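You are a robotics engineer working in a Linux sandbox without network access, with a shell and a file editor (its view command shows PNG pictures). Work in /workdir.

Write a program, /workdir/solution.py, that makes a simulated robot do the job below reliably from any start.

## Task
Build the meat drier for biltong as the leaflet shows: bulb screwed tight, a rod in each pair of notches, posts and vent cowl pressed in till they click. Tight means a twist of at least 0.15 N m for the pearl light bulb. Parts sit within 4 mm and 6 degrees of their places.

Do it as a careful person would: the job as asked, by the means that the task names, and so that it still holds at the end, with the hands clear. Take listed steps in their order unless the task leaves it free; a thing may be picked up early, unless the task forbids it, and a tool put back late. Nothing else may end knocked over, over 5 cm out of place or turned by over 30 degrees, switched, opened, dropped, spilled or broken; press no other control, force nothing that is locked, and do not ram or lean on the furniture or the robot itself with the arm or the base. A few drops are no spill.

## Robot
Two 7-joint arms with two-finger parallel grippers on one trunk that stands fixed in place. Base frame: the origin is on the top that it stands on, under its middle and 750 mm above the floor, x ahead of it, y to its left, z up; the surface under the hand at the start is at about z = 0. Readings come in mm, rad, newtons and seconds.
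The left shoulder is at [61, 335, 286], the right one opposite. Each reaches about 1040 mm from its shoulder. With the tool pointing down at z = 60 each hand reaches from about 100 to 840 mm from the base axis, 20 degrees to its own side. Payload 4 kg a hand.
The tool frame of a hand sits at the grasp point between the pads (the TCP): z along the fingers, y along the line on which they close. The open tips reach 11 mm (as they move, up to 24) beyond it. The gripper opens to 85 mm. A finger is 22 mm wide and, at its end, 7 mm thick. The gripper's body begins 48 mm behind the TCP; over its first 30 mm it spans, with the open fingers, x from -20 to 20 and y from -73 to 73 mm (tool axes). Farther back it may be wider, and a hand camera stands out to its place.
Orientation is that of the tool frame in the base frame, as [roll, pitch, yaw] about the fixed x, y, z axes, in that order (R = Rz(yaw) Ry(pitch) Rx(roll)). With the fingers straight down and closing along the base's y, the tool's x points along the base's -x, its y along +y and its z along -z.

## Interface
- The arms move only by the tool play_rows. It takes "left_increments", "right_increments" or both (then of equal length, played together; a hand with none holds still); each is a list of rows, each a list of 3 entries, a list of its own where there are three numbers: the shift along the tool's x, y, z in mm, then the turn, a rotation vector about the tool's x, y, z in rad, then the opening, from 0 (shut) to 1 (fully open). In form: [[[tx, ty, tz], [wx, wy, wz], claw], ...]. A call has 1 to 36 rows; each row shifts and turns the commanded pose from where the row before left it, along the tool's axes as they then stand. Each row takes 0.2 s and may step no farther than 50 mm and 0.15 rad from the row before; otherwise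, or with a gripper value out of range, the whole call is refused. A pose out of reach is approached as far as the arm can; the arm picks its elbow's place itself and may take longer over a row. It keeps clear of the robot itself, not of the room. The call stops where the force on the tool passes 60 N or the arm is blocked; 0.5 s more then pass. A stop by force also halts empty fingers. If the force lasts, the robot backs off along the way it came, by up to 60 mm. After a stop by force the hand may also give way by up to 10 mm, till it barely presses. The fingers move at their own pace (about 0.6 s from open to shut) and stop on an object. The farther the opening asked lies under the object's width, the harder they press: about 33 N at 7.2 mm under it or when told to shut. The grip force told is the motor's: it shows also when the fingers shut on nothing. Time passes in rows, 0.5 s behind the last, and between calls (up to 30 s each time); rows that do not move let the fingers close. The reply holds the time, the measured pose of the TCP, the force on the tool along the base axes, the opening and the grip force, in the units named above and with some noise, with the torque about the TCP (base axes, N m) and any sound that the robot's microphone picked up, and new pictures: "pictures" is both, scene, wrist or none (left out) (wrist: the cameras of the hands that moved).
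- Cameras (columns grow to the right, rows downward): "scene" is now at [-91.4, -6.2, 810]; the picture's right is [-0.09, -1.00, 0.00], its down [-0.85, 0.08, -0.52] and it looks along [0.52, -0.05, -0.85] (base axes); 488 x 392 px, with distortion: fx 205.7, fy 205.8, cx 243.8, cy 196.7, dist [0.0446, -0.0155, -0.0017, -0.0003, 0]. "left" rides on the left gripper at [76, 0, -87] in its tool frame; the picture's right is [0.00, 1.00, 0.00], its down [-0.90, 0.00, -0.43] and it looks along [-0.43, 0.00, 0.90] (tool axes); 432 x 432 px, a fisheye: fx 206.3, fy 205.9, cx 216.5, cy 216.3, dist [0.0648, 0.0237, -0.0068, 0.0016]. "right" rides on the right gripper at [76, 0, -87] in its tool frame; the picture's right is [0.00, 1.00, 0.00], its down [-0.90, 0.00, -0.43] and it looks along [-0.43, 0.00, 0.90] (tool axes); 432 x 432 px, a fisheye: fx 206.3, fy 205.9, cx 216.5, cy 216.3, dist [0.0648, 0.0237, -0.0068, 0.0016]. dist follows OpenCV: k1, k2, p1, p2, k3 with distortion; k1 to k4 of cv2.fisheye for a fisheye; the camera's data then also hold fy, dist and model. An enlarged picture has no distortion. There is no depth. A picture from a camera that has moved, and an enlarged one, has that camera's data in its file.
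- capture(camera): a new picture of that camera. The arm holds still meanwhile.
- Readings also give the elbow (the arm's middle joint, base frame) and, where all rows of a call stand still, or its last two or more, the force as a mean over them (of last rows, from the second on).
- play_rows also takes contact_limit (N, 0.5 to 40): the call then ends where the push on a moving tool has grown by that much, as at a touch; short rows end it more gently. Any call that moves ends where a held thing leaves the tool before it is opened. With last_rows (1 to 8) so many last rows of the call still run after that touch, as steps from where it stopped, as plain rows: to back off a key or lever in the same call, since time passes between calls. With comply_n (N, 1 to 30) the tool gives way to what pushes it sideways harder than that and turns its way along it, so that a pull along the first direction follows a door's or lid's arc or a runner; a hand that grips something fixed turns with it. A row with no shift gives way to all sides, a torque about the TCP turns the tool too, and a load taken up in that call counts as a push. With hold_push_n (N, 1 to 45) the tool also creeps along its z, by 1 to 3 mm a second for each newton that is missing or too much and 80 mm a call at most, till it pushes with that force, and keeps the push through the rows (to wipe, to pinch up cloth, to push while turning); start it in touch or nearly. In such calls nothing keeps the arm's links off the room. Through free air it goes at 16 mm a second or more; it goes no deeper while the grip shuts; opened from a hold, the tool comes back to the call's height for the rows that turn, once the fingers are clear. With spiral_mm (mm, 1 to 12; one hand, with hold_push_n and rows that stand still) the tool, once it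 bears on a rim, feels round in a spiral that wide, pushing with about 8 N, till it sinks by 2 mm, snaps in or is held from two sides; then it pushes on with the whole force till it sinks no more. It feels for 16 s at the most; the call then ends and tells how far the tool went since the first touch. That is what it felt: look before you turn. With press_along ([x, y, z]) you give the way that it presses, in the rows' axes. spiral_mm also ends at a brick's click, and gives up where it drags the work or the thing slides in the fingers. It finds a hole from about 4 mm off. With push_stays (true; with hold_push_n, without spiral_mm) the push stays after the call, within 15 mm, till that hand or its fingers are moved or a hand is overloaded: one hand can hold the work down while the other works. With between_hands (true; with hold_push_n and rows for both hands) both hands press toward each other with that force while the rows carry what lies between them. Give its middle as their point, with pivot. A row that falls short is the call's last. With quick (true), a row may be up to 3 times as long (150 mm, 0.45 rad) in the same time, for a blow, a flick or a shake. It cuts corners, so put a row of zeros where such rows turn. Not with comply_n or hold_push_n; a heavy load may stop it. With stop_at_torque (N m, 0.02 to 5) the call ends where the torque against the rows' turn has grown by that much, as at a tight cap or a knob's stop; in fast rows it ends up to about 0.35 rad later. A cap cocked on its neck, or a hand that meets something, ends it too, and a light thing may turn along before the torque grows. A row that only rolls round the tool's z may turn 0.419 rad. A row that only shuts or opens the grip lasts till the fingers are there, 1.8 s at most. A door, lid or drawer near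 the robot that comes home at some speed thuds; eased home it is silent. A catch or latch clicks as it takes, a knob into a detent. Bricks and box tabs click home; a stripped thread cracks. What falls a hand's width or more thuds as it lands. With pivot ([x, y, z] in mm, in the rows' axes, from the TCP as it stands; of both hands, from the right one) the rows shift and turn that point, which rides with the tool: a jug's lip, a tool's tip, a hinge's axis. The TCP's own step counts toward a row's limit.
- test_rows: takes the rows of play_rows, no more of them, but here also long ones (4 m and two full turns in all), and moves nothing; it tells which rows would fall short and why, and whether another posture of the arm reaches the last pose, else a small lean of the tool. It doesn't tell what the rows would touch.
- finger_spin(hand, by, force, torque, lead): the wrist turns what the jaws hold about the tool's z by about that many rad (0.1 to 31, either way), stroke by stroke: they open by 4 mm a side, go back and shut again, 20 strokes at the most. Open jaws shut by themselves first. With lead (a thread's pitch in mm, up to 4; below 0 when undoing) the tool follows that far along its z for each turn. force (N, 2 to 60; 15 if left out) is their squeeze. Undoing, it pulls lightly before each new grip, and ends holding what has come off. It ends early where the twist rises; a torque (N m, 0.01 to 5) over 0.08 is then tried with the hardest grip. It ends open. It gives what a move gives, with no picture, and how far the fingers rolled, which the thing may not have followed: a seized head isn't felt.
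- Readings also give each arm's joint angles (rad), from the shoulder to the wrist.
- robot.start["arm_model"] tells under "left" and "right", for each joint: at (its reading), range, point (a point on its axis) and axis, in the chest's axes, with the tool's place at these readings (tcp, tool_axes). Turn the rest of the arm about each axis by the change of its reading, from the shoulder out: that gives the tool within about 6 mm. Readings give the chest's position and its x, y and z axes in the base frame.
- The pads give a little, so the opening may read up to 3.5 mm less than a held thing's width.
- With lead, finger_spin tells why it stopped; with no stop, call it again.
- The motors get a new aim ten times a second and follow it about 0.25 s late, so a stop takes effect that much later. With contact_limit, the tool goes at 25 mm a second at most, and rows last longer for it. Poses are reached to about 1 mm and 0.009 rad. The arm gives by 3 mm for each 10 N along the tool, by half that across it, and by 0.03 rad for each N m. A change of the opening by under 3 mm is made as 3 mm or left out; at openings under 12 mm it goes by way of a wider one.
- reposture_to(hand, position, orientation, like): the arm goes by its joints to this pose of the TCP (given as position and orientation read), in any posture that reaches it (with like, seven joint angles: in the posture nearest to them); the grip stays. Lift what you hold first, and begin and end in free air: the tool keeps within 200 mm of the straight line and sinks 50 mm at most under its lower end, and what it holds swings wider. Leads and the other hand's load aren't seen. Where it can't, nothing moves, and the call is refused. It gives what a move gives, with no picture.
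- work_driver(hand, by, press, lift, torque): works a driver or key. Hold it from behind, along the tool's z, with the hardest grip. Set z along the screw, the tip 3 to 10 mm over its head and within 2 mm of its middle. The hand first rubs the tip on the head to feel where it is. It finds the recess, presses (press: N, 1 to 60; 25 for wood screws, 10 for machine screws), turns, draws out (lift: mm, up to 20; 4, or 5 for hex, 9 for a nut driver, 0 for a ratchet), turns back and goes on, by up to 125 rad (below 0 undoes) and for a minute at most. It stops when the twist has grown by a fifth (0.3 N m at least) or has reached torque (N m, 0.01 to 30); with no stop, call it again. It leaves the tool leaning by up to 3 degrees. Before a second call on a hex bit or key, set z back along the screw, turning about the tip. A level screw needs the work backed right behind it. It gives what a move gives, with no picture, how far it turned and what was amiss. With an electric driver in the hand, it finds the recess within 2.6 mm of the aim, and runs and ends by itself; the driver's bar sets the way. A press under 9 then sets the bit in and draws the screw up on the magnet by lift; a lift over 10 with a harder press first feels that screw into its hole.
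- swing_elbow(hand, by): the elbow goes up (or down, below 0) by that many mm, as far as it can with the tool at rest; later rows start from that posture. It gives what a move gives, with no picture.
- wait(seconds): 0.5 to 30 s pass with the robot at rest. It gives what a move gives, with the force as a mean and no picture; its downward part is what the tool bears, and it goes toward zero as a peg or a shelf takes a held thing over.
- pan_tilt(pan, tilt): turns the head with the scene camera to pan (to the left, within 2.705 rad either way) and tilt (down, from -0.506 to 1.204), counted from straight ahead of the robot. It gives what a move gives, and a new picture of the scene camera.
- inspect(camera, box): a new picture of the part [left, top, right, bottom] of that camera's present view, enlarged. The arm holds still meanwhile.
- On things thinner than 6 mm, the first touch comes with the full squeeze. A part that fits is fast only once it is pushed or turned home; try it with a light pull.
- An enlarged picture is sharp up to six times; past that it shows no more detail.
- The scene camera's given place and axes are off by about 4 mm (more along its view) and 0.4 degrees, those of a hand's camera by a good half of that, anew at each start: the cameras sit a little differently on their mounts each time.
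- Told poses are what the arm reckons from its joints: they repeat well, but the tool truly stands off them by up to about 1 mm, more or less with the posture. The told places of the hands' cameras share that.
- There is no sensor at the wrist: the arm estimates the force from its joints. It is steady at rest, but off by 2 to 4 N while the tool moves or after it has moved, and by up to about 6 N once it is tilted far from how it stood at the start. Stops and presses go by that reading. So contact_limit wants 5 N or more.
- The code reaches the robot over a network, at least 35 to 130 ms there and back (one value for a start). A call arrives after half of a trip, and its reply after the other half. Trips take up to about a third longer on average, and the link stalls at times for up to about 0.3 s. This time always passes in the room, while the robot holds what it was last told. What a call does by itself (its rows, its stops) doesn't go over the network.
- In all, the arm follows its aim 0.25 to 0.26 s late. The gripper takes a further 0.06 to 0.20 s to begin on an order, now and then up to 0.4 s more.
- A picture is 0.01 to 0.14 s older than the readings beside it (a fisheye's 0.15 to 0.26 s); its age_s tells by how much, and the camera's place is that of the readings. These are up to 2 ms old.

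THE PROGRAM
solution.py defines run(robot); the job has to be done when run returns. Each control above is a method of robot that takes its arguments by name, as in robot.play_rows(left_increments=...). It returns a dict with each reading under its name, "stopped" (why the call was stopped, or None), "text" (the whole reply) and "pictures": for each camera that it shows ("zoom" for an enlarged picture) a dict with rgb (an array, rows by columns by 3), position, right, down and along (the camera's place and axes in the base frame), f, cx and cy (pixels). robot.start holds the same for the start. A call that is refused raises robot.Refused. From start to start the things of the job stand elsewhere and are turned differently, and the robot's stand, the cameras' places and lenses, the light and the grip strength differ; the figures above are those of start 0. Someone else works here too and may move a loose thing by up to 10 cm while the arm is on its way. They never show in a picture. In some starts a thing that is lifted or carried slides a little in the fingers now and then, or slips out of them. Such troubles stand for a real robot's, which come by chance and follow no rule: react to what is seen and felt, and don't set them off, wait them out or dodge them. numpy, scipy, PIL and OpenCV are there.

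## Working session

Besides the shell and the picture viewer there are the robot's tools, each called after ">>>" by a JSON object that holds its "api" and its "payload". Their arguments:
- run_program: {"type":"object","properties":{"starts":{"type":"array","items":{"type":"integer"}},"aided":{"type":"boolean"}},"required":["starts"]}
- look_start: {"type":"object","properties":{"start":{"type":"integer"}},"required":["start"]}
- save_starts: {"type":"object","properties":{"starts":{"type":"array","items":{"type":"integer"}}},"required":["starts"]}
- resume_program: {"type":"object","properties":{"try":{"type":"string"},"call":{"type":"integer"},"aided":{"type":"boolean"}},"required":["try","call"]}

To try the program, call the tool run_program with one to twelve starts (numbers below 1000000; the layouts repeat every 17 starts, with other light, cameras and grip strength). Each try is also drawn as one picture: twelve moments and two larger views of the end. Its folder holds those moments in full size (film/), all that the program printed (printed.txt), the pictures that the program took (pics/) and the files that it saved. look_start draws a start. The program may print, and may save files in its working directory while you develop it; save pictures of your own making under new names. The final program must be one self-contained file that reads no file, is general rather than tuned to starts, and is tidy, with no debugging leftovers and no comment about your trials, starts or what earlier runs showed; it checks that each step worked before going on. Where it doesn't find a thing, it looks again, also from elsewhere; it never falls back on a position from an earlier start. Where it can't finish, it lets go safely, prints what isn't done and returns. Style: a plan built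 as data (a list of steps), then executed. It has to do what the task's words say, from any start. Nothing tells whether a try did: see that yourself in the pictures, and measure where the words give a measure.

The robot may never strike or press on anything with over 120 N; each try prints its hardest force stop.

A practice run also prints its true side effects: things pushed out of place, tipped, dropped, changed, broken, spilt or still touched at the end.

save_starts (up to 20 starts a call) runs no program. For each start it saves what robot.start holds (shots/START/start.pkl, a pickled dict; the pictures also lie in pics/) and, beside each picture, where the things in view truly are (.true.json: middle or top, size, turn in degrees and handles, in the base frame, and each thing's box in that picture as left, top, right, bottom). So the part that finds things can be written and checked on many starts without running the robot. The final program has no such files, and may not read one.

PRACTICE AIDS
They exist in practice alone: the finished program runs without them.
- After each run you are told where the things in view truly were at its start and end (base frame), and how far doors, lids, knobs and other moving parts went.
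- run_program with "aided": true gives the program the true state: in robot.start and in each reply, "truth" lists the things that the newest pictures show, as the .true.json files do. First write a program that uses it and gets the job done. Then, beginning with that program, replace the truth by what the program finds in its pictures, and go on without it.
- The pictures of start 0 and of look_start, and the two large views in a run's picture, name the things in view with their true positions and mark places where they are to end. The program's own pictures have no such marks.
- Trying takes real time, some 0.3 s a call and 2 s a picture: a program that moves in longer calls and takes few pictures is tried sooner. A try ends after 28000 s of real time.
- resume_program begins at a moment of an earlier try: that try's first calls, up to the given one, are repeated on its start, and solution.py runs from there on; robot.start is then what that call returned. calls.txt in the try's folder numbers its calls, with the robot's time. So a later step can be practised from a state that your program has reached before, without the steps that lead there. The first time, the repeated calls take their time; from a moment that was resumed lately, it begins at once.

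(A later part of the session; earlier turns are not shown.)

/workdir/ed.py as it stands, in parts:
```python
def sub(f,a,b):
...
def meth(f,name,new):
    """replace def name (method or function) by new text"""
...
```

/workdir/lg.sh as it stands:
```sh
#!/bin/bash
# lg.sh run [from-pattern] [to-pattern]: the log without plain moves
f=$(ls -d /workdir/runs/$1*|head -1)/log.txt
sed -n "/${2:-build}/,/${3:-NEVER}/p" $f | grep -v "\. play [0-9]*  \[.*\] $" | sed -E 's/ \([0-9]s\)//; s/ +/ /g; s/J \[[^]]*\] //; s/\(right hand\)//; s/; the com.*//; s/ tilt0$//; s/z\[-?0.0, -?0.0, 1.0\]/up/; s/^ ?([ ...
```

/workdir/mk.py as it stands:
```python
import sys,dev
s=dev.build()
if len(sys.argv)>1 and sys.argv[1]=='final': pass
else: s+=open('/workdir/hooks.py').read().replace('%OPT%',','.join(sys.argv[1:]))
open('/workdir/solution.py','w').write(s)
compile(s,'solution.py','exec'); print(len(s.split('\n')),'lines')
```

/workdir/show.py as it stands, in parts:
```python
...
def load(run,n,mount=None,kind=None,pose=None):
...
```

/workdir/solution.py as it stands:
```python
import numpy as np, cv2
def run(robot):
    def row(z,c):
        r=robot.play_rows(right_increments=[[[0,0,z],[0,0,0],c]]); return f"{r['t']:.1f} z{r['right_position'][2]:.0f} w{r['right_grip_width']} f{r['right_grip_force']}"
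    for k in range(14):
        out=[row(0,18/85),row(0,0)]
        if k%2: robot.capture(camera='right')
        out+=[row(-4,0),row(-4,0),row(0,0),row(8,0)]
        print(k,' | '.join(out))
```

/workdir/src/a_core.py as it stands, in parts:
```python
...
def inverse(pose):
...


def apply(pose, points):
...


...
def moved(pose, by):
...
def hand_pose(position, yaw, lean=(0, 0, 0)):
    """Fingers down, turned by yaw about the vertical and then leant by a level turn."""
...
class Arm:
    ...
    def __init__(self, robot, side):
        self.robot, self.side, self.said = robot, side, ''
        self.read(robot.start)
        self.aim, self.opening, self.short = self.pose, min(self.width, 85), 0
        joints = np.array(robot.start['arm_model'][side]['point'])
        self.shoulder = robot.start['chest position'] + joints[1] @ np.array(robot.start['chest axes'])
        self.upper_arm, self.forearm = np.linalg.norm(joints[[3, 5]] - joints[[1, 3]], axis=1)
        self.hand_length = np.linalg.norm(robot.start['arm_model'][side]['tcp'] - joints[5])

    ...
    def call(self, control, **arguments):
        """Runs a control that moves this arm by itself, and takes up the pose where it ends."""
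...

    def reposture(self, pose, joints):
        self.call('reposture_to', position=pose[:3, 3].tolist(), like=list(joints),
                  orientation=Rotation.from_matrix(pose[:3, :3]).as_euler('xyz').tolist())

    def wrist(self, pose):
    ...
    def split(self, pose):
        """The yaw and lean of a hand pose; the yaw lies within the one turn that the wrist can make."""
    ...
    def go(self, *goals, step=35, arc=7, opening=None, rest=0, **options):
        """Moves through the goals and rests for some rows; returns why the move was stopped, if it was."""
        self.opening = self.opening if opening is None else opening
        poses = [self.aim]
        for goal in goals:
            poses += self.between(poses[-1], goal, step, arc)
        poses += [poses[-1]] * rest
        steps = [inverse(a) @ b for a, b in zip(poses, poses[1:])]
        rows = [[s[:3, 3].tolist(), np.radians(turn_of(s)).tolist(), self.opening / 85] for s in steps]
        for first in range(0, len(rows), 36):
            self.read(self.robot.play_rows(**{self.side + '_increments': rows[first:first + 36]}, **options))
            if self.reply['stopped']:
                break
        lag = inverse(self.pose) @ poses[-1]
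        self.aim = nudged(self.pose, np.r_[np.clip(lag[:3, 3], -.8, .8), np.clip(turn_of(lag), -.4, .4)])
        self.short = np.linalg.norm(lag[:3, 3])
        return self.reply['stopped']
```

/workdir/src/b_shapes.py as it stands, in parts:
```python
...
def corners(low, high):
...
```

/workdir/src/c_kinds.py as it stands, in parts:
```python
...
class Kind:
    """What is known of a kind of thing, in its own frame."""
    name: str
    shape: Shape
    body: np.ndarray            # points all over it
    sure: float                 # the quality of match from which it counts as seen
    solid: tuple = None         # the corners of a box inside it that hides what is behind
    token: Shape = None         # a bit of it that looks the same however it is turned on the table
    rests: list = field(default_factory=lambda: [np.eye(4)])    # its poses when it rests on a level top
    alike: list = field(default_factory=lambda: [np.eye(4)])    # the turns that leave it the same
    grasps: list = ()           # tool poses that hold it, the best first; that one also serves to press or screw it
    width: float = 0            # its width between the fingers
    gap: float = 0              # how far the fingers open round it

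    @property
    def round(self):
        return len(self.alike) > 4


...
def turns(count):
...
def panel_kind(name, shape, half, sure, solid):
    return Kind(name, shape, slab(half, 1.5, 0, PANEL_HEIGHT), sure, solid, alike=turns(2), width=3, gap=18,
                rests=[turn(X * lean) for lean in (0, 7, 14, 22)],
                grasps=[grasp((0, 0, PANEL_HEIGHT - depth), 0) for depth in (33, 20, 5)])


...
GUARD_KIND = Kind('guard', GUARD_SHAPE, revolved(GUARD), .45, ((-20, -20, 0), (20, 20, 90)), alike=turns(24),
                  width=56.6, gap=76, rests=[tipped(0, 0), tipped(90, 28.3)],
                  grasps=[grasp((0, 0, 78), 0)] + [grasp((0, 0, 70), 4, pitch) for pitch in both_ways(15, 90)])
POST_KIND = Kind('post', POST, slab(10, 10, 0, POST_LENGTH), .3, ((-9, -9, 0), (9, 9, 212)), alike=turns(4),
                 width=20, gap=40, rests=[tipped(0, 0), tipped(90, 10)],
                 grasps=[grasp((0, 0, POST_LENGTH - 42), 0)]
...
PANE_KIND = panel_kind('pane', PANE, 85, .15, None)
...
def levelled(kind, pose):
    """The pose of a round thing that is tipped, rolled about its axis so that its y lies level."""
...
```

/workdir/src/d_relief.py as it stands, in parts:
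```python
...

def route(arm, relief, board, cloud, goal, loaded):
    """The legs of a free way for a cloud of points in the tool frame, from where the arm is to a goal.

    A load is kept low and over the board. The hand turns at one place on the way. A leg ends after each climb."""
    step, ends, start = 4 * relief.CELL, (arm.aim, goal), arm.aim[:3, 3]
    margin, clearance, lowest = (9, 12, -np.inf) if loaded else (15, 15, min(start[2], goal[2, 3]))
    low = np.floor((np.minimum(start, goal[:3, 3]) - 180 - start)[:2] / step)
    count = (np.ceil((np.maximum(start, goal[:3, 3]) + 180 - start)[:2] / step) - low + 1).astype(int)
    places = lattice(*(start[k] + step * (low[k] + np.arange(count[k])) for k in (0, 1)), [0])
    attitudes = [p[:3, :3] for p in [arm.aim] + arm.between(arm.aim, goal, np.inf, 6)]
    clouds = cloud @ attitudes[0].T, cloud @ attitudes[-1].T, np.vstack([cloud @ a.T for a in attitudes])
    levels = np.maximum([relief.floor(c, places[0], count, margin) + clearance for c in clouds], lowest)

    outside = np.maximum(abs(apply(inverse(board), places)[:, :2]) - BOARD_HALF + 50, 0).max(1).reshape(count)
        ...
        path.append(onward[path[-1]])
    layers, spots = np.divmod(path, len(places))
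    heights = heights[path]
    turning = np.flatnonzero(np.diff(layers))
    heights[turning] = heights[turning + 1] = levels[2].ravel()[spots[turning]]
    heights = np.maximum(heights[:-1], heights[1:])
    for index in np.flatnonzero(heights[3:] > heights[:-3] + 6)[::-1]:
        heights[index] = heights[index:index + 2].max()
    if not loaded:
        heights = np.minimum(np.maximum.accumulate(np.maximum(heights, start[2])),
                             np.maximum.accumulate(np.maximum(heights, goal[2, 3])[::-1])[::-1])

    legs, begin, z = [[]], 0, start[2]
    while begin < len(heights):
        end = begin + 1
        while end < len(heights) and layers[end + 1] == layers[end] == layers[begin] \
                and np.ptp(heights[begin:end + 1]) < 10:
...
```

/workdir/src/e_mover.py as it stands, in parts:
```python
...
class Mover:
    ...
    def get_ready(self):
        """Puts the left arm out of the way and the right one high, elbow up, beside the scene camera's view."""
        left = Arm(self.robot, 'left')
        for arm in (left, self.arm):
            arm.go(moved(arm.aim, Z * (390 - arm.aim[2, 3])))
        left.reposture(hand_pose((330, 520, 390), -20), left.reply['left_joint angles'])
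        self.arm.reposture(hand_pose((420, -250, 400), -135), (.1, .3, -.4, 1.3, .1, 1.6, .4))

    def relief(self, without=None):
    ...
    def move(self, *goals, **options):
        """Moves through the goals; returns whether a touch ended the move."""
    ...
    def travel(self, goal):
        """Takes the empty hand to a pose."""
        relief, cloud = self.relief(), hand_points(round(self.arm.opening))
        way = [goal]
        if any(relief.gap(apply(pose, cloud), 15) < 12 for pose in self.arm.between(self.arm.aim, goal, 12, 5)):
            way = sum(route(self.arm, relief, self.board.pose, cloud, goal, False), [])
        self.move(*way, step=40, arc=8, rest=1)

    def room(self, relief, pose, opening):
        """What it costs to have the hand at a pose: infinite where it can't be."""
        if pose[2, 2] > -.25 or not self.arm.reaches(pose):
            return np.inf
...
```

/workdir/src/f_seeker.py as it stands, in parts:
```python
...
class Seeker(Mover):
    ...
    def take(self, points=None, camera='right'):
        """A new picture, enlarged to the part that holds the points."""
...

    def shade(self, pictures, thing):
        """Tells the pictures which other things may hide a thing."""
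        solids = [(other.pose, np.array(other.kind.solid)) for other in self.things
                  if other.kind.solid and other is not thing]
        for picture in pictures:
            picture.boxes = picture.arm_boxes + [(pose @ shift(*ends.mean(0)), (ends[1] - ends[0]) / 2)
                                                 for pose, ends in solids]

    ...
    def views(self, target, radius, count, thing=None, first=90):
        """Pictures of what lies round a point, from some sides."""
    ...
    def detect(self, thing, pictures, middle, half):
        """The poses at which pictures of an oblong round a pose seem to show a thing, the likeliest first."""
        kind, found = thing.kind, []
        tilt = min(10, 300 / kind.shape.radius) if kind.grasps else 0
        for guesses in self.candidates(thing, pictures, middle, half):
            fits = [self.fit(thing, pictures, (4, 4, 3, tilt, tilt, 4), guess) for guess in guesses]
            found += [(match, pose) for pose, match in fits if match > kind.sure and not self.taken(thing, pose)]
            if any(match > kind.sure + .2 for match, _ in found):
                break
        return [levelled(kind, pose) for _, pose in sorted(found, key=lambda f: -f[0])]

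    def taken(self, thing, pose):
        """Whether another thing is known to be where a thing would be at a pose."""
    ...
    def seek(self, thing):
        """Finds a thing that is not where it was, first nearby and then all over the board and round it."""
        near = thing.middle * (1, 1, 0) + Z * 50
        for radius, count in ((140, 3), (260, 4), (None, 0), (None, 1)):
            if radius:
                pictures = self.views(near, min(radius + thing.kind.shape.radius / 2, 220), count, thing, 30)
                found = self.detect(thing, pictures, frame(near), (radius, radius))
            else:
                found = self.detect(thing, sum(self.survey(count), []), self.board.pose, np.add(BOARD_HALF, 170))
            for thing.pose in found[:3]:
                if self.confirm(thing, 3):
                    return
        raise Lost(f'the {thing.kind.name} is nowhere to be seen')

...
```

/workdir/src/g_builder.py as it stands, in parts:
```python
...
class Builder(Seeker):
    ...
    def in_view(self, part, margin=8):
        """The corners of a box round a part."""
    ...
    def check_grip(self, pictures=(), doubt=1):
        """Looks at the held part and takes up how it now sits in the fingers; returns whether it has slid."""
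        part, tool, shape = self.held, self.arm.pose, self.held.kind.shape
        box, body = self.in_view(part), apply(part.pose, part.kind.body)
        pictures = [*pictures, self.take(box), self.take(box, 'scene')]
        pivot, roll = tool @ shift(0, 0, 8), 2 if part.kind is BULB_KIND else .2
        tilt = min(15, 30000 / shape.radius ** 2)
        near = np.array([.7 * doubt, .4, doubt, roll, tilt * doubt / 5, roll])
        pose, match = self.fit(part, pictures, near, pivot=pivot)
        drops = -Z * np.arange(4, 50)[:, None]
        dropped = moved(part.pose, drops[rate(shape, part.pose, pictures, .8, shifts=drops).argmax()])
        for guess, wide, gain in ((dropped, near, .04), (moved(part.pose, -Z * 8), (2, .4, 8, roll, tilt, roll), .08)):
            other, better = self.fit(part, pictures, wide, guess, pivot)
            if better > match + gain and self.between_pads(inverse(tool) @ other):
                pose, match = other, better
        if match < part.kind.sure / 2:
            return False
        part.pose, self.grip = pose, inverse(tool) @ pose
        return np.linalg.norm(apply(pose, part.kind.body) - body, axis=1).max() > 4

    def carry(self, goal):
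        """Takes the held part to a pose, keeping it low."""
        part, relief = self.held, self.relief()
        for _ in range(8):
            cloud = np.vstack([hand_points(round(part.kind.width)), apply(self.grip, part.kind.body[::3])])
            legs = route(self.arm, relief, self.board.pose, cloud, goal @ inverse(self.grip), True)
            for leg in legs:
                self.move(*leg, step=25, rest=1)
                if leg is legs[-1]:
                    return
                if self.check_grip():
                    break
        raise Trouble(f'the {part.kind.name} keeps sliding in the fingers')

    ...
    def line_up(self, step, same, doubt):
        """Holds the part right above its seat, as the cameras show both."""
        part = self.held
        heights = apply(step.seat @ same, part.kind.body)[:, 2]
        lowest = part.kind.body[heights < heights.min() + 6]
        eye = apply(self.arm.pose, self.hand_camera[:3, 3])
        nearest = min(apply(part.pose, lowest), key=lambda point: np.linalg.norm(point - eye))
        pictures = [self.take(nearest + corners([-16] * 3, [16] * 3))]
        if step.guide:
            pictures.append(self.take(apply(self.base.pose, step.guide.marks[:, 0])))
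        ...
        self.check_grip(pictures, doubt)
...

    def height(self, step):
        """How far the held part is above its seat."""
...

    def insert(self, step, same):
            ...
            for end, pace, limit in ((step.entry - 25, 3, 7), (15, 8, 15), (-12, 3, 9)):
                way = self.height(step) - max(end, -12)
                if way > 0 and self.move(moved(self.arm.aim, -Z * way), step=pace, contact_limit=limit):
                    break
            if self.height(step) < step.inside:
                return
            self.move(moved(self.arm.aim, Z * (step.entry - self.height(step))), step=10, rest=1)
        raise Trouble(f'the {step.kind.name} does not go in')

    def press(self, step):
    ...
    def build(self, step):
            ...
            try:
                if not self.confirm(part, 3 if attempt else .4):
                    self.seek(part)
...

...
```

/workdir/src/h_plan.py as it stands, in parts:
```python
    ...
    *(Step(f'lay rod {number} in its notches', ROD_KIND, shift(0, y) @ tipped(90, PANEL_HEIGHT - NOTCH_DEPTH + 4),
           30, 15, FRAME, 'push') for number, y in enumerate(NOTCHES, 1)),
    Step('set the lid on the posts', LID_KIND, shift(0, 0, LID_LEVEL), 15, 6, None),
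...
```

>>> {"api": "resume_program", "payload": {"try": "022_start10", "call": 414, "aided": false}}

```text
start 10: the program ran to its end; ended at 726 s after 91 calls; force stops 0; side effects: ww drier pane2 is still touched; picture: runs/025_start10/film.png
truly, at the start (base frame, mm): bulb guard middle [569.0, -293.0, 59.0], turned -34.0 degrees; end panel middle [285.0, 19.0, 111.0], turned 135.0 degrees; clear side pane middle [203.0, 101.0, 111.0], turned 135.0 degrees; end panel middle [246.0, 58.0, 111.0], turned 135.0 degrees; clear side pane middle [161.0, 143.0, 111.0], turned 135.0 degrees; hanging rod middle [527.0, -52.0, 28.0], turned 135.0 degrees; hanging rod middle [557.0, -22.0, 28.0], turned 135.0 degrees; hanging rod middle [587.0, 7.0, 28.0], turned 135.0 degrees; drier lid middle [732.0, -272.0, 29.0], turned 135.0 degrees; pearl light bulb middle [732.0, -487.0, 24.0], turned 83.0 degrees; corner post middle [410.0, 156.0, 121.0], turned 135.0 degrees; corner post middle [370.0, 195.0, 121.0], turned 135.0 degrees; corner post middle [331.0, 235.0, 121.0], turned 135.0 degrees; corner post middle [291.0, 274.0, 121.0], turned 135.0 degrees; vent cowl middle [636.0, -372.0, 28.0], turned -19.0 degrees; meat drier leaflet middle [454.0, -465.0, 133.0], turned 131.0 degrees
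truly, at the end (base frame, mm): bulb guard middle [438.0, -140.0, 87.0], turned -36.0 degrees; end panel middle [502.0, -204.0, 139.0], turned 135.0 degrees; clear side pane middle [480.0, -99.0, 139.0], turned 45.0 degrees; end panel middle [374.0, -78.0, 139.0], turned 135.0 degrees; clear side pane middle [160.0, 144.0, 111.0], turned 135.0 degrees; hanging rod middle [527.0, -52.0, 28.0], turned 135.0 degrees; hanging rod middle [557.0, -22.0, 28.0], turned 135.0 degrees; hanging rod middle [587.0, 7.0, 28.0], turned 135.0 degrees; drier lid middle [732.0, -272.0, 29.0], turned 135.0 degrees; corner post middle [332.0, -120.0, 131.0], turned 135.0 degrees; corner post middle [417.0, -35.0, 131.0], turned 135.0 degrees; corner post middle [460.0, -247.0, 131.0], turned 135.0 degrees; corner post middle [544.0, -162.0, 131.0], turned 135.0 degrees; vent cowl middle [636.0, -372.0, 28.0], turned -19.0 degrees; khaki shorts middle [-81.0, 165.0, 34.0], its own corners (two of the hem, then the upper outer ends) [[-56.0, 125.0, 1.0], [29.0, 223.0, 1.0], [-45.0, 296.0, 6.0], [-168.0, 209.0, 2.0]], the middle of its top edge [-42.0, 233.0, 1.0], 18% lying open; drier base middle [438.0, -141.0, 40.0], turned 135.0 degrees
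0 654.2 z179 w18.0 f0.1 | 655.3 z179 w2.8 f21.5 | 656.1 z182 w2.8 f21.7 | 656.8 z186 w2.8 f20.9 | 657.6 z187 w2.8 f21.2 | 658.3 z179 w2.8 f21.1
1 659.3 z179 w18.0 f0.2 | 660.4 z179 w2.8 f21.5 | 661.2 z182 w2.8 f21.0 | 662.0 z187 w2.8 f21.5 | 662.7 z187 w2.8 f21.7 | 663.5 z179 w2.8 f22.1
2 664.4 z179 w18.0 f0.1 | 665.6 z179 w2.8 f21.2 | 666.3 z183 w2.8 f21.8 | 667.1 z187 w2.8 f21.8 | 667.8 z187 w2.8 f21.4 | 668.6 z179 w2.8 f21.3
3 669.5 z179 w18.0 f0.1 | 670.6 z179 w2.8 f21.1 | 671.5 z183 w2.8 f21.3 | 672.2 z187 w2.8 f21.3 | 673.0 z187 w2.8 f22.0 | 673.7 z179 w2.8 f21.4
4 674.6 z179 w18.0 f0.0 | 675.6 z179 w2.8 f21.0 | 676.4 z183 w2.8 f21.6 | 677.1 z187 w2.8 f21.5 | 677.9 z187 w2.8 f21.0 | 678.6 z179 w2.8 f21.6
5 679.5 z179 w18.0 f0.1 | 680.7 z179 w2.8 f21.4 | 681.5 z183 w2.8 f21.0 | 682.3 z187 w2.8 f21.5 | 683.0 z187 w2.8 f21.4 | 683.8 z179 w2.8 f21.5
6 684.7 z179 w18.0 f0.1 | 685.7 z179 w2.8 f21.5 | 686.4 z183 w2.8 f21.9 | 687.2 z186 w2.8 f21.0 | 687.9 z187 w2.8 f21.2 | 688.7 z179 w2.8 f21.5
7 689.8 z179 w18.0 f0.0 | 691.0 z179 w2.8 f21.4 | 691.8 z182 w2.8 f21.1 | 692.5 z187 w2.8 f21.1 | 693.3 z186 w2.8 f21.2 | 694.0 z179 w2.8 f21.6
8 695.0 z179 w18.0 f0.1 | 696.1 z179 w2.8 f21.8 | 696.9 z183 w2.8 f21.5 | 697.6 z187 w2.8 f21.2 | 698.4 z187 w2.8 f21.2 | 699.9 z179 w2.8 f21.5
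9 701.0 z178 w18.0 f0.0 | 702.1 z178 w2.8 f21.5 | 703.0 z182 w2.8 f21.6 | 703.7 z186 w2.8 f21.8 | 704.6 z186 w2.8 f21.0 | 705.3 z178 w2.8 f21.4
10 706.3 z178 w18.0 f0.1 | 707.4 z178 w2.8 f21.3 | 708.2 z182 w2.8 f21.8 | 709.0 z186 w2.8 f21.3 | 709.7 z186 w2.8 f21.4 | 710.5 z178 w2.8 f21.7
11 711.6 z178 w18.0 f0.0 | 712.8 z178 w2.8 f21.7 | 713.6 z182 w2.8 f21.8 | 714.3 z186 w2.8 f21.5 | 715.1 z186 w2.8 f21.4 | 715.8 z178 w2.8 f21.5
12 716.8 z178 w18.0 f0.0 | 717.9 z178 w2.8 f21.3 | 718.7 z182 w2.8 f21.4 | 719.4 z186 w2.8 f21.7 | 720.1 z186 w2.8 f21.4 | 720.9 z178 w2.8 f21.0
13 721.8 z178 w18.0 f0.1 | 723.0 z178 w2.8 f21.4 | 723.8 z182 w2.8 f21.3 | 724.5 z186 w2.8 f21.8 | 725.5 z186 w2.8 f21.4 | 726.2 z178 w2.8 f21.5
```

View /workdir/v/a.png

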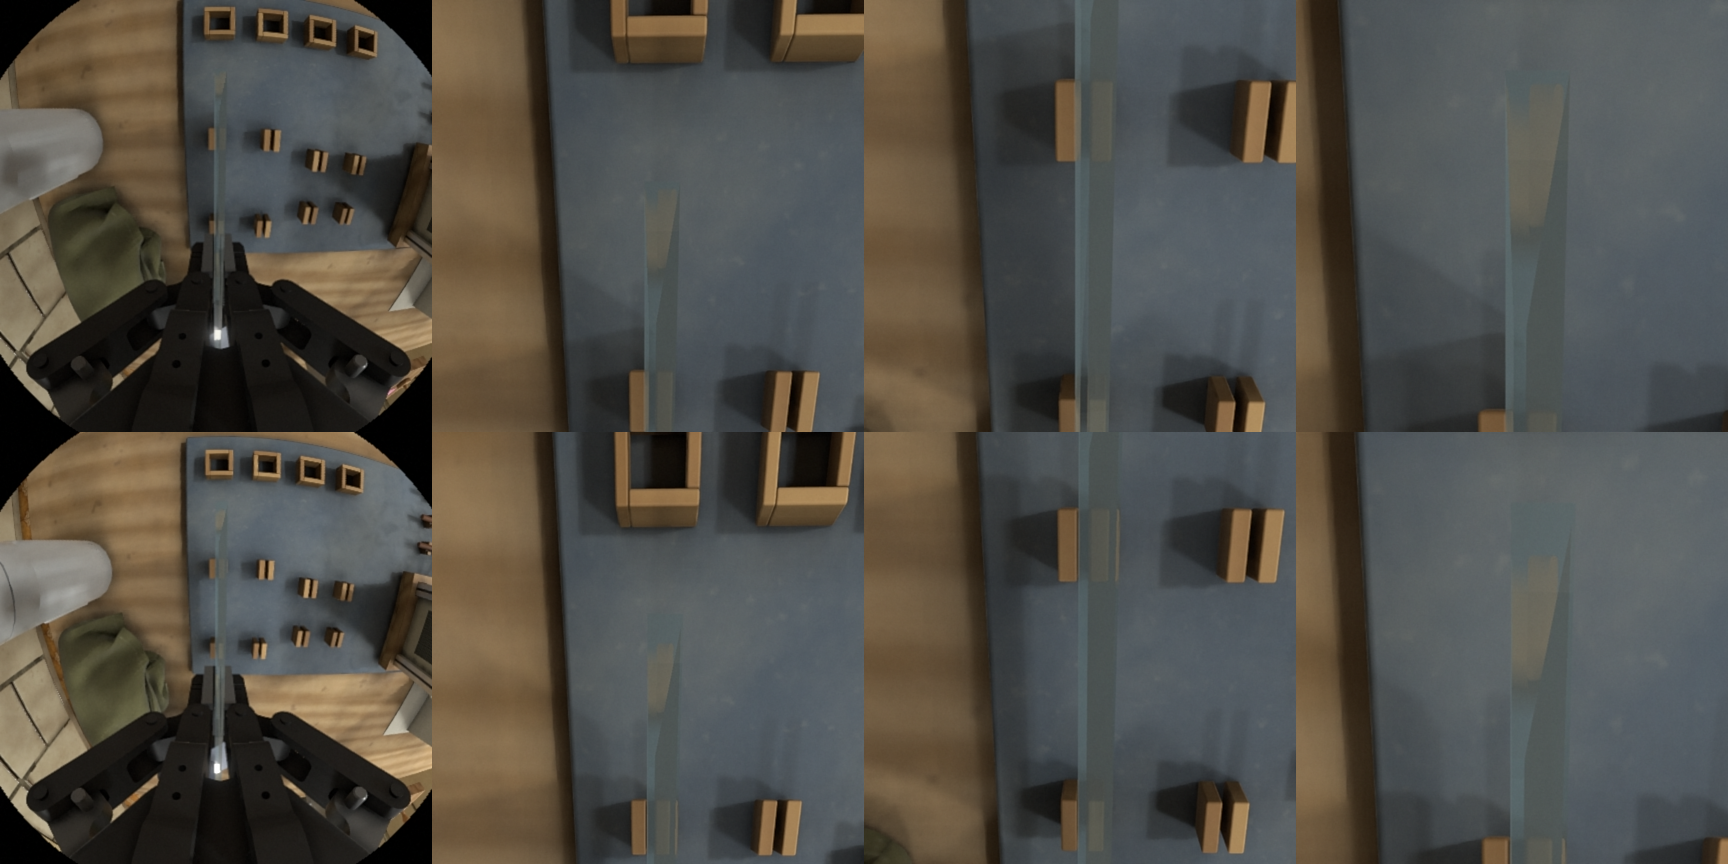

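```bash
cd /workdir && cat > e1.py <<'E'
from ed import *
sub('c',"    gap: float = 0              # how far the fingers open round it\n","    gap: float = 0              # how far the fingers open round it\n    clearance: float = 12       # how high it is carried over things: more than it may slide and still be held\n")
sub('c',"alike=turns(2), width=3, gap=18,\n","alike=turns(2), width=3, gap=18,\n                clearance=30, ")
sub('c',"clearance=30,                 rests=","clearance=30, rests=")
sub('c',"width=20, gap=40, rests","width=20, gap=40, clearance=30, rests")
sub('c',"width=56.6, gap=76, rests","width=56.6, gap=76, clearance=20, rests")
sub('d',"def route(arm, relief, board, cloud, goal, loaded):","def route(arm, relief, board, cloud, goal, load=None):")
sub('d',"(9, 12, -np.inf) if loaded else","(9, load.clearance, -np.inf) if load else")
sub('d',"if not loaded:","if not load:")
sub('e',"cloud, goal, False), [])","cloud, goal), [])")
sub('g',"goal @ inverse(self.grip), True)","goal @ inverse(self.grip), part.kind)")
sub('g',"self.move(*leg, step=25, rest=1)","self.move(*leg, step=12, arc=4, rest=1)")
# posture
sub('a',"""    def reposture(self, pose, joints):
        self.call('reposture_to', position=pose[:3, 3].tolist(), like=list(joints),
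""","""    def reposture(self, pose):
        \"\"\"Goes to a pose in free air by the joints, and ends with the elbow up.\"\"\"
        bearing = self.bearing(self.wrist(pose))
        joints = np.radians((bearing, 20, 0, 80, 0, 85, self.split(pose)[0] - bearing + 170))
        self.call('reposture_to', position=pose[:3, 3].tolist(), like=joints.tolist(),
""")
sub('e',"left.reposture(hand_pose((330, 520, 390), -20), left.reply['left_joint angles'])","left.reposture(hand_pose((330, 520, 390), -20))")
sub('e',"-135), (.1, .3, -.4, 1.3, .1, 1.6, .4))","-135))")
sub('e',"""        self.move(*way, step=40, arc=8, rest=1)
""","""        self.move(*way, step=40, arc=8, rest=1)
        if abs(self.arm.reply['right_joint angles'][2]) > 1 and goal[2, 3] > relief.grown[2][self.aside].max() + 110:
            with suppress(self.robot.Refused):
                self.arm.reposture(goal)
""".replace("goal[2, 3] > relief.grown[2][self.aside].max() + 110","goal[2, 3] > 380"))
sub('a',"self.aim, self.opening, self.short = self.pose, min(self.width, 85), 0","self.aim, self.opening = self.pose, min(self.width, 85)")
sub('a',"        self.short = np.linalg.norm(lag[:3, 3])\n","")
# resting
sub('f',"""            found += [(match, pose) for pose, match in fits if match > kind.sure and not self.taken(thing, pose)]
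""","""            found += [(match, pose) for pose, match in fits if match > kind.sure and self.possible(thing, pose)]
""")
meth('f','taken','''
    def height(self, kind, pose):
        """How far a thing at a pose would be above the board or the table."""
        body = apply(pose, kind.body)
        on_board = np.all(abs(apply(inverse(self.board.pose), body)[:, :2]) < BOARD_HALF, axis=1)
        return (body[:, 2] - BOARD_THICK * on_board).min()

    def possible(self, thing, pose):
        """Whether a thing can be at a pose: not sunk into the board, and not where another one is."""
        middle = apply(pose, thing.kind.shape.middle)
        return self.height(thing.kind, pose) > -9 and not any(
            np.linalg.norm(other.middle - middle) < 12 for other in self.things
            if other is not thing and (other.seat is None or other.kind is thing.kind))
'''.replace('def height','def hovering').replace('self.height','self.hovering'))
meth('f','confirm','''
    def confirm(self, thing, unsure=False):
        """Looks at a thing from two sides and refines its pose; returns whether it is there."""
        shape = thing.kind.shape
        self.pictures = self.views(thing.middle, shape.radius + 20, 2, thing)
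        tilt = min(6, 200 / shape.radius)
        guesses = [(thing.pose, (3, 3, 3 if unsure else .4))]
        if unsure:
            guesses.append((moved(thing.pose, -Z * self.hovering(thing.kind, thing.pose)), (6, 6, .4)))
        pose, match = max((self.fit(thing, self.pictures, (*doubt, tilt, tilt, tilt), guess)
                           for guess, doubt in guesses), key=lambda fit: fit[1])
        if match < thing.kind.sure or not self.possible(thing, pose):
            return False
        thing.pose = levelled(thing.kind, pose)
        return True
''')
sub('f',"if self.confirm(thing, 3):","if self.confirm(thing, True):")
sub('g',"if not self.confirm(part, 3 if attempt else .4):","if not self.confirm(part, attempt > 0):")
sub('f',"""    def shade(self""",'''    def close_up(self, points, half):
        """An enlarged picture of that one of some points which is nearest to the hand's camera."""
        eye = apply(self.arm.pose, self.hand_camera[:3, 3])
        return self.take(points[np.linalg.norm(points - eye, axis=1).argmin()] + corners([-half] * 3, [half] * 3))

    def shade(self''')
sub('g',"""        eye = apply(self.arm.pose, self.hand_camera[:3, 3])
        nearest = min(apply(part.pose, lowest), key=lambda point: np.linalg.norm(point - eye))
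        pictures = [self.take(nearest + corners([-16] * 3, [16] * 3))]
""","""        pictures = [self.close_up(apply(part.pose, lowest), 16)]
""")
sub('g',"""        pictures = [*pictures, self.take(box), self.take(box, 'scene')]
""","""        pictures = [*pictures, self.take(box), self.take(self.in_view(part, 25), 'scene')]
        if not part.kind.solid and part.kind.width < 5:
            pictures.append(self.close_up(body, 11))
""".replace("not part.kind.solid and part.kind.width < 5","part.kind is PANE_KIND"))
# settle push
meth('g','push','')
sub('h',"30, 15, FRAME, 'push')","30, 15, FRAME)")
sub('g',"""            if self.height(step) < step.inside:
                return
""","""            if self.height(step) < step.inside:
                if not step.fasten and self.height(step) > 2:
                    self.move(rest=4, hold_push_n=10, press_along=(-self.arm.pose[2, :3]).tolist())
                return
""")
E
python3 e1.py && python3 mk.py && grep -n "def press" -A6 src/g_builder.py && grep -n "clearance" src/c_kinds.py
```

```text
1612 lines
190:    def press(self, step):
191-        self.move(rest=9, hold_push_n=25)
192-        return 'snap' in self.arm.said or 'click' in self.arm.said
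193-
194-    def screw(self, step):
195-        part, self.held = self.held, None
196-        for _ in range(3):
17:    clearance: float = 12       # how high it is carried over things: more than it may slide and still be held
64:                clearance=30, rests=[turn(X * lean) for lean in (0, 7, 14, 22)],
80:                  width=56.6, gap=76, clearance=20, rests=[tipped(0, 0), tipped(90, 28.3)],
83:                 width=20, gap=40, clearance=30, rests=[tipped(0, 0), tipped(90, 10)],
```

>>> {"api": "run_program", "payload": {"starts": [2,10,4,5], "aided": true}}

```text
start 2: the program ran to its end; ended at 523 s after 275 calls; force stops 0; side effects: none; picture: runs/026_start2/film.png
truly, at the start (base frame, mm): bulb guard middle [598.0, -371.0, 59.0], turned 135.0 degrees; end panel middle [285.0, 19.0, 111.0], turned 135.0 degrees; clear side pane middle [203.0, 101.0, 111.0], turned 135.0 degrees; end panel middle [246.0, 58.0, 111.0], turned 135.0 degrees; clear side pane middle [161.0, 143.0, 111.0], turned 135.0 degrees; hanging rod middle [527.0, -52.0, 28.0], turned 135.0 degrees; hanging rod middle [557.0, -22.0, 28.0], turned 135.0 degrees; hanging rod middle [587.0, 7.0, 28.0], turned 135.0 degrees; drier lid middle [741.0, -201.0, 29.0], turned 122.0 degrees; pearl light bulb middle [541.0, -279.0, 32.0], turned -64.0 degrees; corner post middle [410.0, 156.0, 121.0], turned 135.0 degrees; corner post middle [370.0, 195.0, 121.0], turned 135.0 degrees; corner post middle [331.0, 235.0, 121.0], turned 135.0 degrees; corner post middle [291.0, 274.0, 121.0], turned 135.0 degrees; vent cowl middle [687.0, -403.0, 28.0], turned -109.0 degrees; meat drier leaflet middle [457.0, -479.0, 133.0], turned 132.0 degrees
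truly, at the end (base frame, mm): bulb guard middle [438.0, -142.0, 87.0], turned 132.0 degrees; end panel middle [285.0, 19.0, 111.0], turned 135.0 degrees; clear side pane middle [204.0, 101.0, 111.0], turned 135.0 degrees; end panel middle [246.0, 58.0, 111.0], turned 135.0 degrees; clear side pane middle [161.0, 143.0, 111.0], turned 135.0 degrees; hanging rod middle [527.0, -52.0, 28.0], turned 135.0 degrees; hanging rod middle [557.0, -22.0, 28.0], turned 135.0 degrees; hanging rod middle [587.0, 7.0, 28.0], turned 135.0 degrees; drier lid middle [741.0, -201.0, 29.0], turned 122.0 degrees; pearl light bulb middle [439.0, -142.0, 83.0], turned -50.0 degrees; corner post middle [545.0, -163.0, 131.0], turned 135.0 degrees; corner post middle [460.0, -248.0, 131.0], turned 135.0 degrees; corner post middle [333.0, 199.0, 123.0], turned 135.0 degrees; corner post middle [291.0, 274.0, 121.0], turned 135.0 degrees; vent cowl middle [687.0, -403.0, 28.0], turned -109.0 degrees; drier base middle [439.0, -142.0, 40.0], turned 135.0 degrees
press in post 3: the post slipped out of the fingers
press in post 3: the hand has no room at the post
press in post 3: the hand has no room at the post
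press in post 3: the hand has no room at the post
press in post 3: the hand has no room at the post
press in post 3: the hand has no room at the post
press in post 3: the hand has no room at the post
press in post 3: the hand has no room at the post
press in post 3: the hand has no room at the post
Stopped, because the post could not be built in. Not done: press in post 3; press in post 4; slide in end panel 1; slide in end panel 2; slide in clear pane 1; slide in clear pane 2; lay rod 1 in its notches; lay rod 2 in its notches; lay rod 3 in its notches; set the lid on the posts; press in the vent cowl
real 508s cpu 86s calls 275 pics 119

start 10: the program ran to its end; ended at 1277 s after 842 calls; force stops 0; side effects: none; picture: runs/026_start10/film.png
truly, at the start (base frame, mm): bulb guard middle [569.0, -293.0, 59.0], turned -34.0 degrees; end panel middle [285.0, 19.0, 111.0], turned 135.0 degrees; clear side pane middle [203.0, 101.0, 111.0], turned 135.0 degrees; end panel middle [246.0, 58.0, 111.0], turned 135.0 degrees; clear side pane middle [161.0, 143.0, 111.0], turned 135.0 degrees; hanging rod middle [527.0, -52.0, 28.0], turned 135.0 degrees; hanging rod middle [557.0, -22.0, 28.0], turned 135.0 degrees; hanging rod middle [587.0, 7.0, 28.0], turned 135.0 degrees; drier lid middle [732.0, -272.0, 29.0], turned 135.0 degrees; pearl light bulb middle [732.0, -487.0, 24.0], turned 83.0 degrees; corner post middle [410.0, 156.0, 121.0], turned 135.0 degrees; corner post middle [370.0, 195.0, 121.0], turned 135.0 degrees; corner post middle [331.0, 235.0, 121.0], turned 135.0 degrees; corner post middle [291.0, 274.0, 121.0], turned 135.0 degrees; vent cowl middle [636.0, -372.0, 28.0], turned -19.0 degrees; meat drier leaflet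 middle [454.0, -465.0, 133.0], turned 131.0 degrees
truly, at the end (base frame, mm): bulb guard middle [439.0, -141.0, 87.0], turned -35.0 degrees; end panel middle [500.0, -206.0, 139.0], turned 134.0 degrees; clear side pane middle [482.0, -100.0, 139.0], turned -136.0 degrees; end panel middle [375.0, -77.0, 139.0], turned 134.0 degrees; clear side pane middle [395.0, -182.0, 139.0], turned -136.0 degrees; hanging rod middle [414.0, -164.0, 218.0], turned 134.0 degrees; hanging rod middle [437.0, -142.0, 218.0], turned 134.0 degrees; hanging rod middle [461.0, -120.0, 218.0], turned 134.0 degrees; drier lid middle [439.0, -140.0, 248.0], turned 134.0 degrees; pearl light bulb middle [438.0, -141.0, 83.0], turned -104.0 degrees; corner post middle [333.0, -118.0, 131.0], turned 134.0 degrees; corner post middle [419.0, -35.0, 131.0], turned 134.0 degrees; corner post middle [458.0, -248.0, 131.0], turned 134.0 degrees; corner post middle [544.0, -164.0, 131.0], turned 134.0 degrees; vent cowl middle [700.0, -282.0, 28.0], turned -18.0 degrees; meat drier leaflet middle [454.0, -465.0, 133.0], turned 131.0 degrees
Stopped, because the cowl could not be built in. Not done: press in the vent cowl
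real 1283s cpu 147s calls 842 pics 344

start 4: the program ran to its end; ended at 1187 s after 782 calls; force stops 0; side effects: none; picture: runs/026_start4/film.png
truly, at the start (base frame, mm): bulb guard middle [598.0, -371.0, 59.0], turned 135.0 degrees; end panel middle [285.0, 19.0, 111.0], turned 135.0 degrees; clear side pane middle [203.0, 101.0, 111.0], turned 135.0 degrees; end panel middle [246.0, 58.0, 111.0], turned 135.0 degrees; clear side pane middle [161.0, 143.0, 111.0], turned 135.0 degrees; hanging rod middle [527.0, -52.0, 28.0], turned 135.0 degrees; hanging rod middle [557.0, -22.0, 28.0], turned 135.0 degrees; hanging rod middle [587.0, 7.0, 28.0], turned 135.0 degrees; drier lid middle [760.0, -268.0, 29.0], turned 46.0 degrees; pearl light bulb middle [584.0, -267.0, 31.0], turned -110.0 degrees; corner post middle [410.0, 156.0, 121.0], turned 135.0 degrees; corner post middle [370.0, 195.0, 121.0], turned 135.0 degrees; corner post middle [331.0, 235.0, 121.0], turned 135.0 degrees; corner post middle [291.0, 274.0, 121.0], turned 135.0 degrees; vent cowl middle [737.0, -488.0, 22.0], turned -69.0 degrees; meat drier leaflet middle [439.0, -461.0, 133.0], turned 132.0 degrees
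truly, at the end (base frame, mm): bulb guard middle [439.0, -141.0, 87.0], turned 131.0 degrees; end panel middle [375.0, -77.0, 139.0], turned 135.0 degrees; clear side pane middle [396.0, -184.0, 139.0], turned 45.0 degrees; end panel middle [503.0, -204.0, 139.0], turned 135.0 degrees; clear side pane middle [481.0, -99.0, 139.0], turned 45.0 degrees; hanging rod middle [461.0, -118.0, 218.0], turned 135.0 degrees; hanging rod middle [440.0, -141.0, 218.0], turned 135.0 degrees; hanging rod middle [416.0, -163.0, 218.0], turned 135.0 degrees; drier lid middle [439.0, -142.0, 248.0], turned 135.0 degrees; pearl light bulb middle [439.0, -141.0, 83.0], turned -76.0 degrees; corner post middle [545.0, -163.0, 131.0], turned 135.0 degrees; corner post middle [460.0, -248.0, 131.0], turned 135.0 degrees; corner post middle [417.0, -35.0, 131.0], turned 135.0 degrees; corner post middle [333.0, -120.0, 131.0], turned 135.0 degrees; vent cowl middle [699.0, -283.0, 28.0], turned -64.0 degrees; meat drier leaflet middle [439.0, -461.0, 133.0], turned 132.0 degrees
press in the vent cowl: the cowl is no longer where it was
Stopped, because the cowl could not be built in. Not done: press in the vent cowl
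real 1216s cpu 158s calls 781 pics 317

start 5: the program ran to its end; ended at 1252 s after 808 calls; force stops 0; side effects: none; picture: runs/026_start5/film.png
truly, at the start (base frame, mm): bulb guard middle [608.0, -405.0, 59.0], turned 45.0 degrees; end panel middle [285.0, 19.0, 111.0], turned 135.0 degrees; clear side pane middle [203.0, 101.0, 111.0], turned 135.0 degrees; end panel middle [246.0, 58.0, 111.0], turned 135.0 degrees; clear side pane middle [161.0, 143.0, 111.0], turned 135.0 degrees; hanging rod middle [527.0, -52.0, 28.0], turned 135.0 degrees; hanging rod middle [557.0, -22.0, 28.0], turned 135.0 degrees; hanging rod middle [587.0, 7.0, 28.0], turned 135.0 degrees; drier lid middle [732.0, -272.0, 29.0], turned 135.0 degrees; pearl light bulb middle [569.0, -352.0, 31.0], turned -94.0 degrees; corner post middle [410.0, 156.0, 121.0], turned 135.0 degrees; corner post middle [370.0, 195.0, 121.0], turned 135.0 degrees; corner post middle [331.0, 235.0, 121.0], turned 135.0 degrees; corner post middle [291.0, 274.0, 121.0], turned 135.0 degrees; vent cowl middle [740.0, -483.0, 22.0], turned -52.0 degrees; rubber stamp middle [163.0, -870.0, 109.0], turned 45.0 degrees
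truly, at the end (base frame, mm): bulb guard middle [438.0, -140.0, 87.0], turned 45.0 degrees; end panel middle [375.0, -76.0, 139.0], turned 135.0 degrees; clear side pane middle [395.0, -182.0, 139.0], turned -135.0 degrees; end panel middle [501.0, -204.0, 139.0], turned 135.0 degrees; clear side pane middle [481.0, -99.0, 139.0], turned -135.0 degrees; hanging rod middle [462.0, -118.0, 218.0], turned 135.0 degrees; hanging rod middle [439.0, -139.0, 218.0], turned 135.0 degrees; hanging rod middle [415.0, -162.0, 218.0], turned 135.0 degrees; drier lid middle [438.0, -142.0, 248.0], turned 135.0 degrees; pearl light bulb middle [438.0, -141.0, 83.0], turned -129.0 degrees; corner post middle [544.0, -163.0, 131.0], turned 135.0 degrees; corner post middle [458.0, -247.0, 131.0], turned 134.0 degrees; corner post middle [417.0, -35.0, 131.0], turned 135.0 degrees; corner post middle [332.0, -119.0, 131.0], turned 134.0 degrees; vent cowl middle [700.0, -287.0, 28.0], turned -53.0 degrees; drier board middle [484.0, -95.0, 18.0], turned 135.0 degrees
Stopped, because the cowl could not be built in. Not done: press in the vent cowl
real 1243s cpu 155s calls 807 pics 325
```

```bash
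cd /workdir && python3 rep.py 026 900; ./lg.sh 026_start10 "= 14 " | head -70
```

```text
026_start2 done 4 0:slid | 4:E[0,0,44],"the post slipped out of the fingers",seek,aside,"the hand has no room at the post",seek,aside,"the hand has no room at the post",aside,"the hand has no room at the post",aside,"the hand has no room at the post",aside,"the hand has no room at the post",aside,"the hand has no room at the post",aside,"the hand has no room at the post",aside,"the hand has no room at the post",Stopped, because the post could not be built in. Not done: p
026_start4 done 14 0:slid | 9:E[0,3,0],slid | 12:E[-4,1,-1] | 14:seek,aside,aside,repick,aside,repick,aside,repick,aside,repick,aside,repick,aside,repick,aside,repick,"the cowl is no longer where it was",seek,aside,repick,Stopped, because the cowl could not be built in. Not done: p
026_start5 done 14 0:aside,repick | 5:reach | 8:E[0,1,5] | 9:E[0,-1,5] | 13:repick | 14:seek,aside,aside,repick,slid,aside,repick,aside,repick,aside,repick,aside,repick,aside,repick,aside,repick,aside,repick,Stopped, because the cowl could not be built in. Not done: p
026_start10 done 14 0:aside,aside,slid,repick,slid,repick | 4:slid,E[1,0,5],slid | 5:reach | 7:slid,slid,E[1,1,5] | 14:aside,aside,repick,aside,repick,aside,repick,aside,repick,aside,repick,aside,repick,aside,repick,aside,repick,Stopped, because the cowl could not be built in. Not done: p
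647 > build ==================== 14 press in the vent cowl real 1076s
651 < fit #366 COWL q0.66 [-303.1 90.2 13.1] z[0.0, -0.01, 1.0] h-136.6 ERR[-0.1 1. 0.6]
651 < choose [inf, 0.0, 0.0, 0.0]
651 > put_aside 
651 < choose [0.0, 0.0, 15.0, 15.0]
651 < choose [0.1, 0.0, 13.0, 7.0]
651 < choose [0.0, 0.0, 15.0, 3.0]
651 < choose [0.1, 0.0, 13.0, 19.0]
651 > pick 
654 < fit #367 COWL q0.62 [-303. 89. 13.8] z[-0.01, -0.02, 1.0] h-271.6 ERR[-0.3 -0.2 1.3]
657 . play 5 {'cl': 10} [-303.3 89. 41.8] w74.5 F [-1, -2, 0] 
661 < fit #368 COWL q0.56 [-304. 89.4 24.8] z[-0.0, -0.03, 1.0] h-271.4 ERR[-0.4 -0.7 1.3] tilt2
661 < fit #369 COWL q0.56 [-304. 90. 24.3] z[-0.0, -0.05, 1.0] h-271.5 ERR[-0.4 -0.5 0.8] tilt2
661 < fit #370 COWL q0.51 [-304.1 88.3 25.8] up h-271.5 ERR[-0.5 -1.3 2.3] tilt2
661 < check_grip grip [ 0. 0.3 28.8] [-0.1 -0.6 -0.1] ERR[-0.4 -0.7 1.3] tilt2
664 < fit #371 COWL q0.55 [-286.6 -18.7 43.1] up h-271.4 ERR[ 0.1 -0.8 1.6] tilt2
664 < fit #372 COWL q0.55 [-286.5 -17.8 42.3] z[0.0, -0.03, 1.0] h-271.3 ERR[ 0.2 -0.4 0.8] tilt2
664 < fit #373 COWL q0.54 [-286.6 -19.1 43.5] z[0.0, 0.01, 1.0] h-271.5 ERR[ 0.1 -1. 2. ] tilt2
664 < check_grip grip [ 0.6 0.4 28. ] [-0.1 0.9 -0.1] ERR[ 0.1 -0.8 1.6] tilt2
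666 . play 12 {'cl': 7} [-285.5 -18.7 42.6] w56.0 F [-1, -2, 0] stopped in row 10 : TOUCH
666 > release 
672 < fit #374 COWL q0.68 [-285.8 -18.9 13.5] z[-0.02, 0.03, 1.0] h-269.4 ERR[-0.1 0.1 1. ]
672 < fit #375 COWL q0.67 [-286. -19. 13.3] z[-0.01, 0.04, 1.0] h-269.4 ERR[-0.1 0.1 0.8]
672 < choose [inf, 0.0, 0.0, 0.0]
672 > put_aside 
672 < choose [0.1, 0.0, 1.0, 1.0]
672 < choose [0.2, 0.0, 1.0, 19.0]
672 < choose [0.1, 0.0, 1.0, 13.0]
672 < choose [0.2, 0.0, 1.0, 7.0]
672 > pick 
675 < fit #376 COWL q0.69 [-285.7 -18.3 14.2] z[-0.02, -0.04, 1.0] h-254.3 ERR[-0.1 -0.4 1.7]
677 . play 5 {'cl': 10} [-285.9 -19.2 42.9] w76.8 F [-2, -2, -2] 
681 < fit #377 COWL q0.55 [-285.3 -18.8 25.5] z[-0.03, -0.02, 1.0] h-254.4 ERR[ 0.2 -0.5 2. ] tilt3
681 < fit #378 COWL q0.54 [-285.5 -18.2 24.9] z[-0.02, -0.03, 1.0] h-254.4 ERR[ 0.2 -0.2 1.4] tilt3
681 < fit #379 COWL q0.55 [-285.3 -18.9 25.5] z[-0.03, -0.01, 1.0] h-254.4 ERR[ 0.3 -0.6 2. ] tilt3
681 < check_grip grip [ 0.5 0.2 28.2] [0.1 1.3 0. ] ERR[ 0.2 -0.5 2. ] tilt3
684 < fit #380 COWL q0.50 [-304.8 28.3 44.1] z[-0.03, 0.07, 1.0] h-254.3 ERR[-0.1 -0.9 2.5] tilt4
684 < fit #381 COWL q0.50 [-304.9 28.7 43.7] z[-0.02, 0.05, 1.0] h-254.1 ERR[-0.2 -0.7 2.1] tilt4
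684 < fit #382 COWL q0.50 [-304.8 28.4 44. ] z[-0.03, 0.07, 1.0] h-254.2 ERR[-0.1 -0.9 2.5] tilt4
684 < check_grip grip [ 0.8 0.1 28.5] [0.1 1.8 0. ] ERR[-0.1 -0.9 2.5] tilt4
686 . play 12 {'cl': 7} [-304.7 29.6 43.2] w55.2 F [-1, -2, 0] stopped in row 11 : TOUCH
686 > release 
692 < fit #383 COWL q0.67 [-303.8 28.8 13.6] z[-0.11, 0.13, 0.98] h-254.5 ERR[-1.3 1.4 0.8]
692 < fit #384 COWL q0.66 [-305.2 30.5 12.8] z[0.03, -0.02, 1.0] h-253.2 ERR[-0.4 0.6 0.3]
692 < choose [inf, 0.0, 0.0, 0.0]
692 > put_aside 
692 < choose [0.2, 0.0, 0.0, 0.0]
692 < choose [0.6, 0.0, 0.0, 12.0]
692 < choose [0.2, 0.0, 0.0, 12.0]
692 < choose [0.6, 0.0, 0.0, 0.0]
692 > pick 
695 < fit #385 COWL q0.60 [-304.2 29.1 13.7] z[-0.07, 0.07, 0.99] h-230.1 ERR[-1. 0.6 1.1]
700 . play 5 {'cl': 10} [-305.9 31.1 42.2] w76.0 F [1, -2, -2] 
704 < fit #386 COWL q0.42 [-303.9 28.9 28.5] z[-0.07, 0.06, 1.0] h-230.1 ERR[-0.5 0.3 1.9] tilt1
704 < fit #387 COWL q0.29 [-303.6 28.8 18.1] z[-0.12, 0.12, 0.99] h-230.1 ERR[-1. 1.1 -8.6] tilt1
704 < fit #388 COWL q0.43 [-304.6 29.8 27.4] z[-0.13, 0.14, 0.98] h-230.2 ERR[-2.3 2.4 0.7] tilt1
704 < check_grip grip [ 0.2 0.1 29.2] [-0. -0.5 0. ] ERR[-0.5 0.3 1.9] tilt1
707 < fit #389 COWL q0.44 [-283.9 -21. 46.2] z[-0.11, 0.14, 0.98] h-229.9 ERR[-0.4 0.3 2.5] tilt4
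707 < fit #390 COWL q0.45 [-284.5 -20.3 45. ] z[-0.09, 0.11, 0.99] h-230.0 ERR[-0.7 0.7 1.4] tilt4
707 < fit #391 COWL q0.46 [-283.5 -21.6 47.1] z[-0.1, 0.12, 0.99] h-230.0 ERR[ 0.3 -0.5 3.4] tilt4
707 < check_grip grip [ 0.5 0. 29. ] [0. 0.2 0. ] ERR[-0.4 0.3 2.5] tilt4
709 . play 12 {'cl': 7} [-288.1 -17. 43.6] w55.2 F [0, -2, -1] stopped in row 11 : TOUCH
709 > release 
715 < fit #392 COWL q0.69 [-284. -21.8 15.8] z[-0.16, 0.16, 0.97] h-230.7 ERR[-0.5 0.6 2.9]
715 < fit #393 COWL q0.69 [-284.1 -21.9 15.7] z[-0.15, 0.17, 0.97] h-229.8 ERR[-0.5 0.6 2.8]
715 < choose [inf, 0.0, 0.0, 0.0]
715 > put_aside 
715 < choose [0.2, 0.0, 0.0, 0.0]
715 < choose [0.7, 0.0, 0.0, 12.0]
715 < choose [0.2, 0.0, 0.0, 12.0]
```

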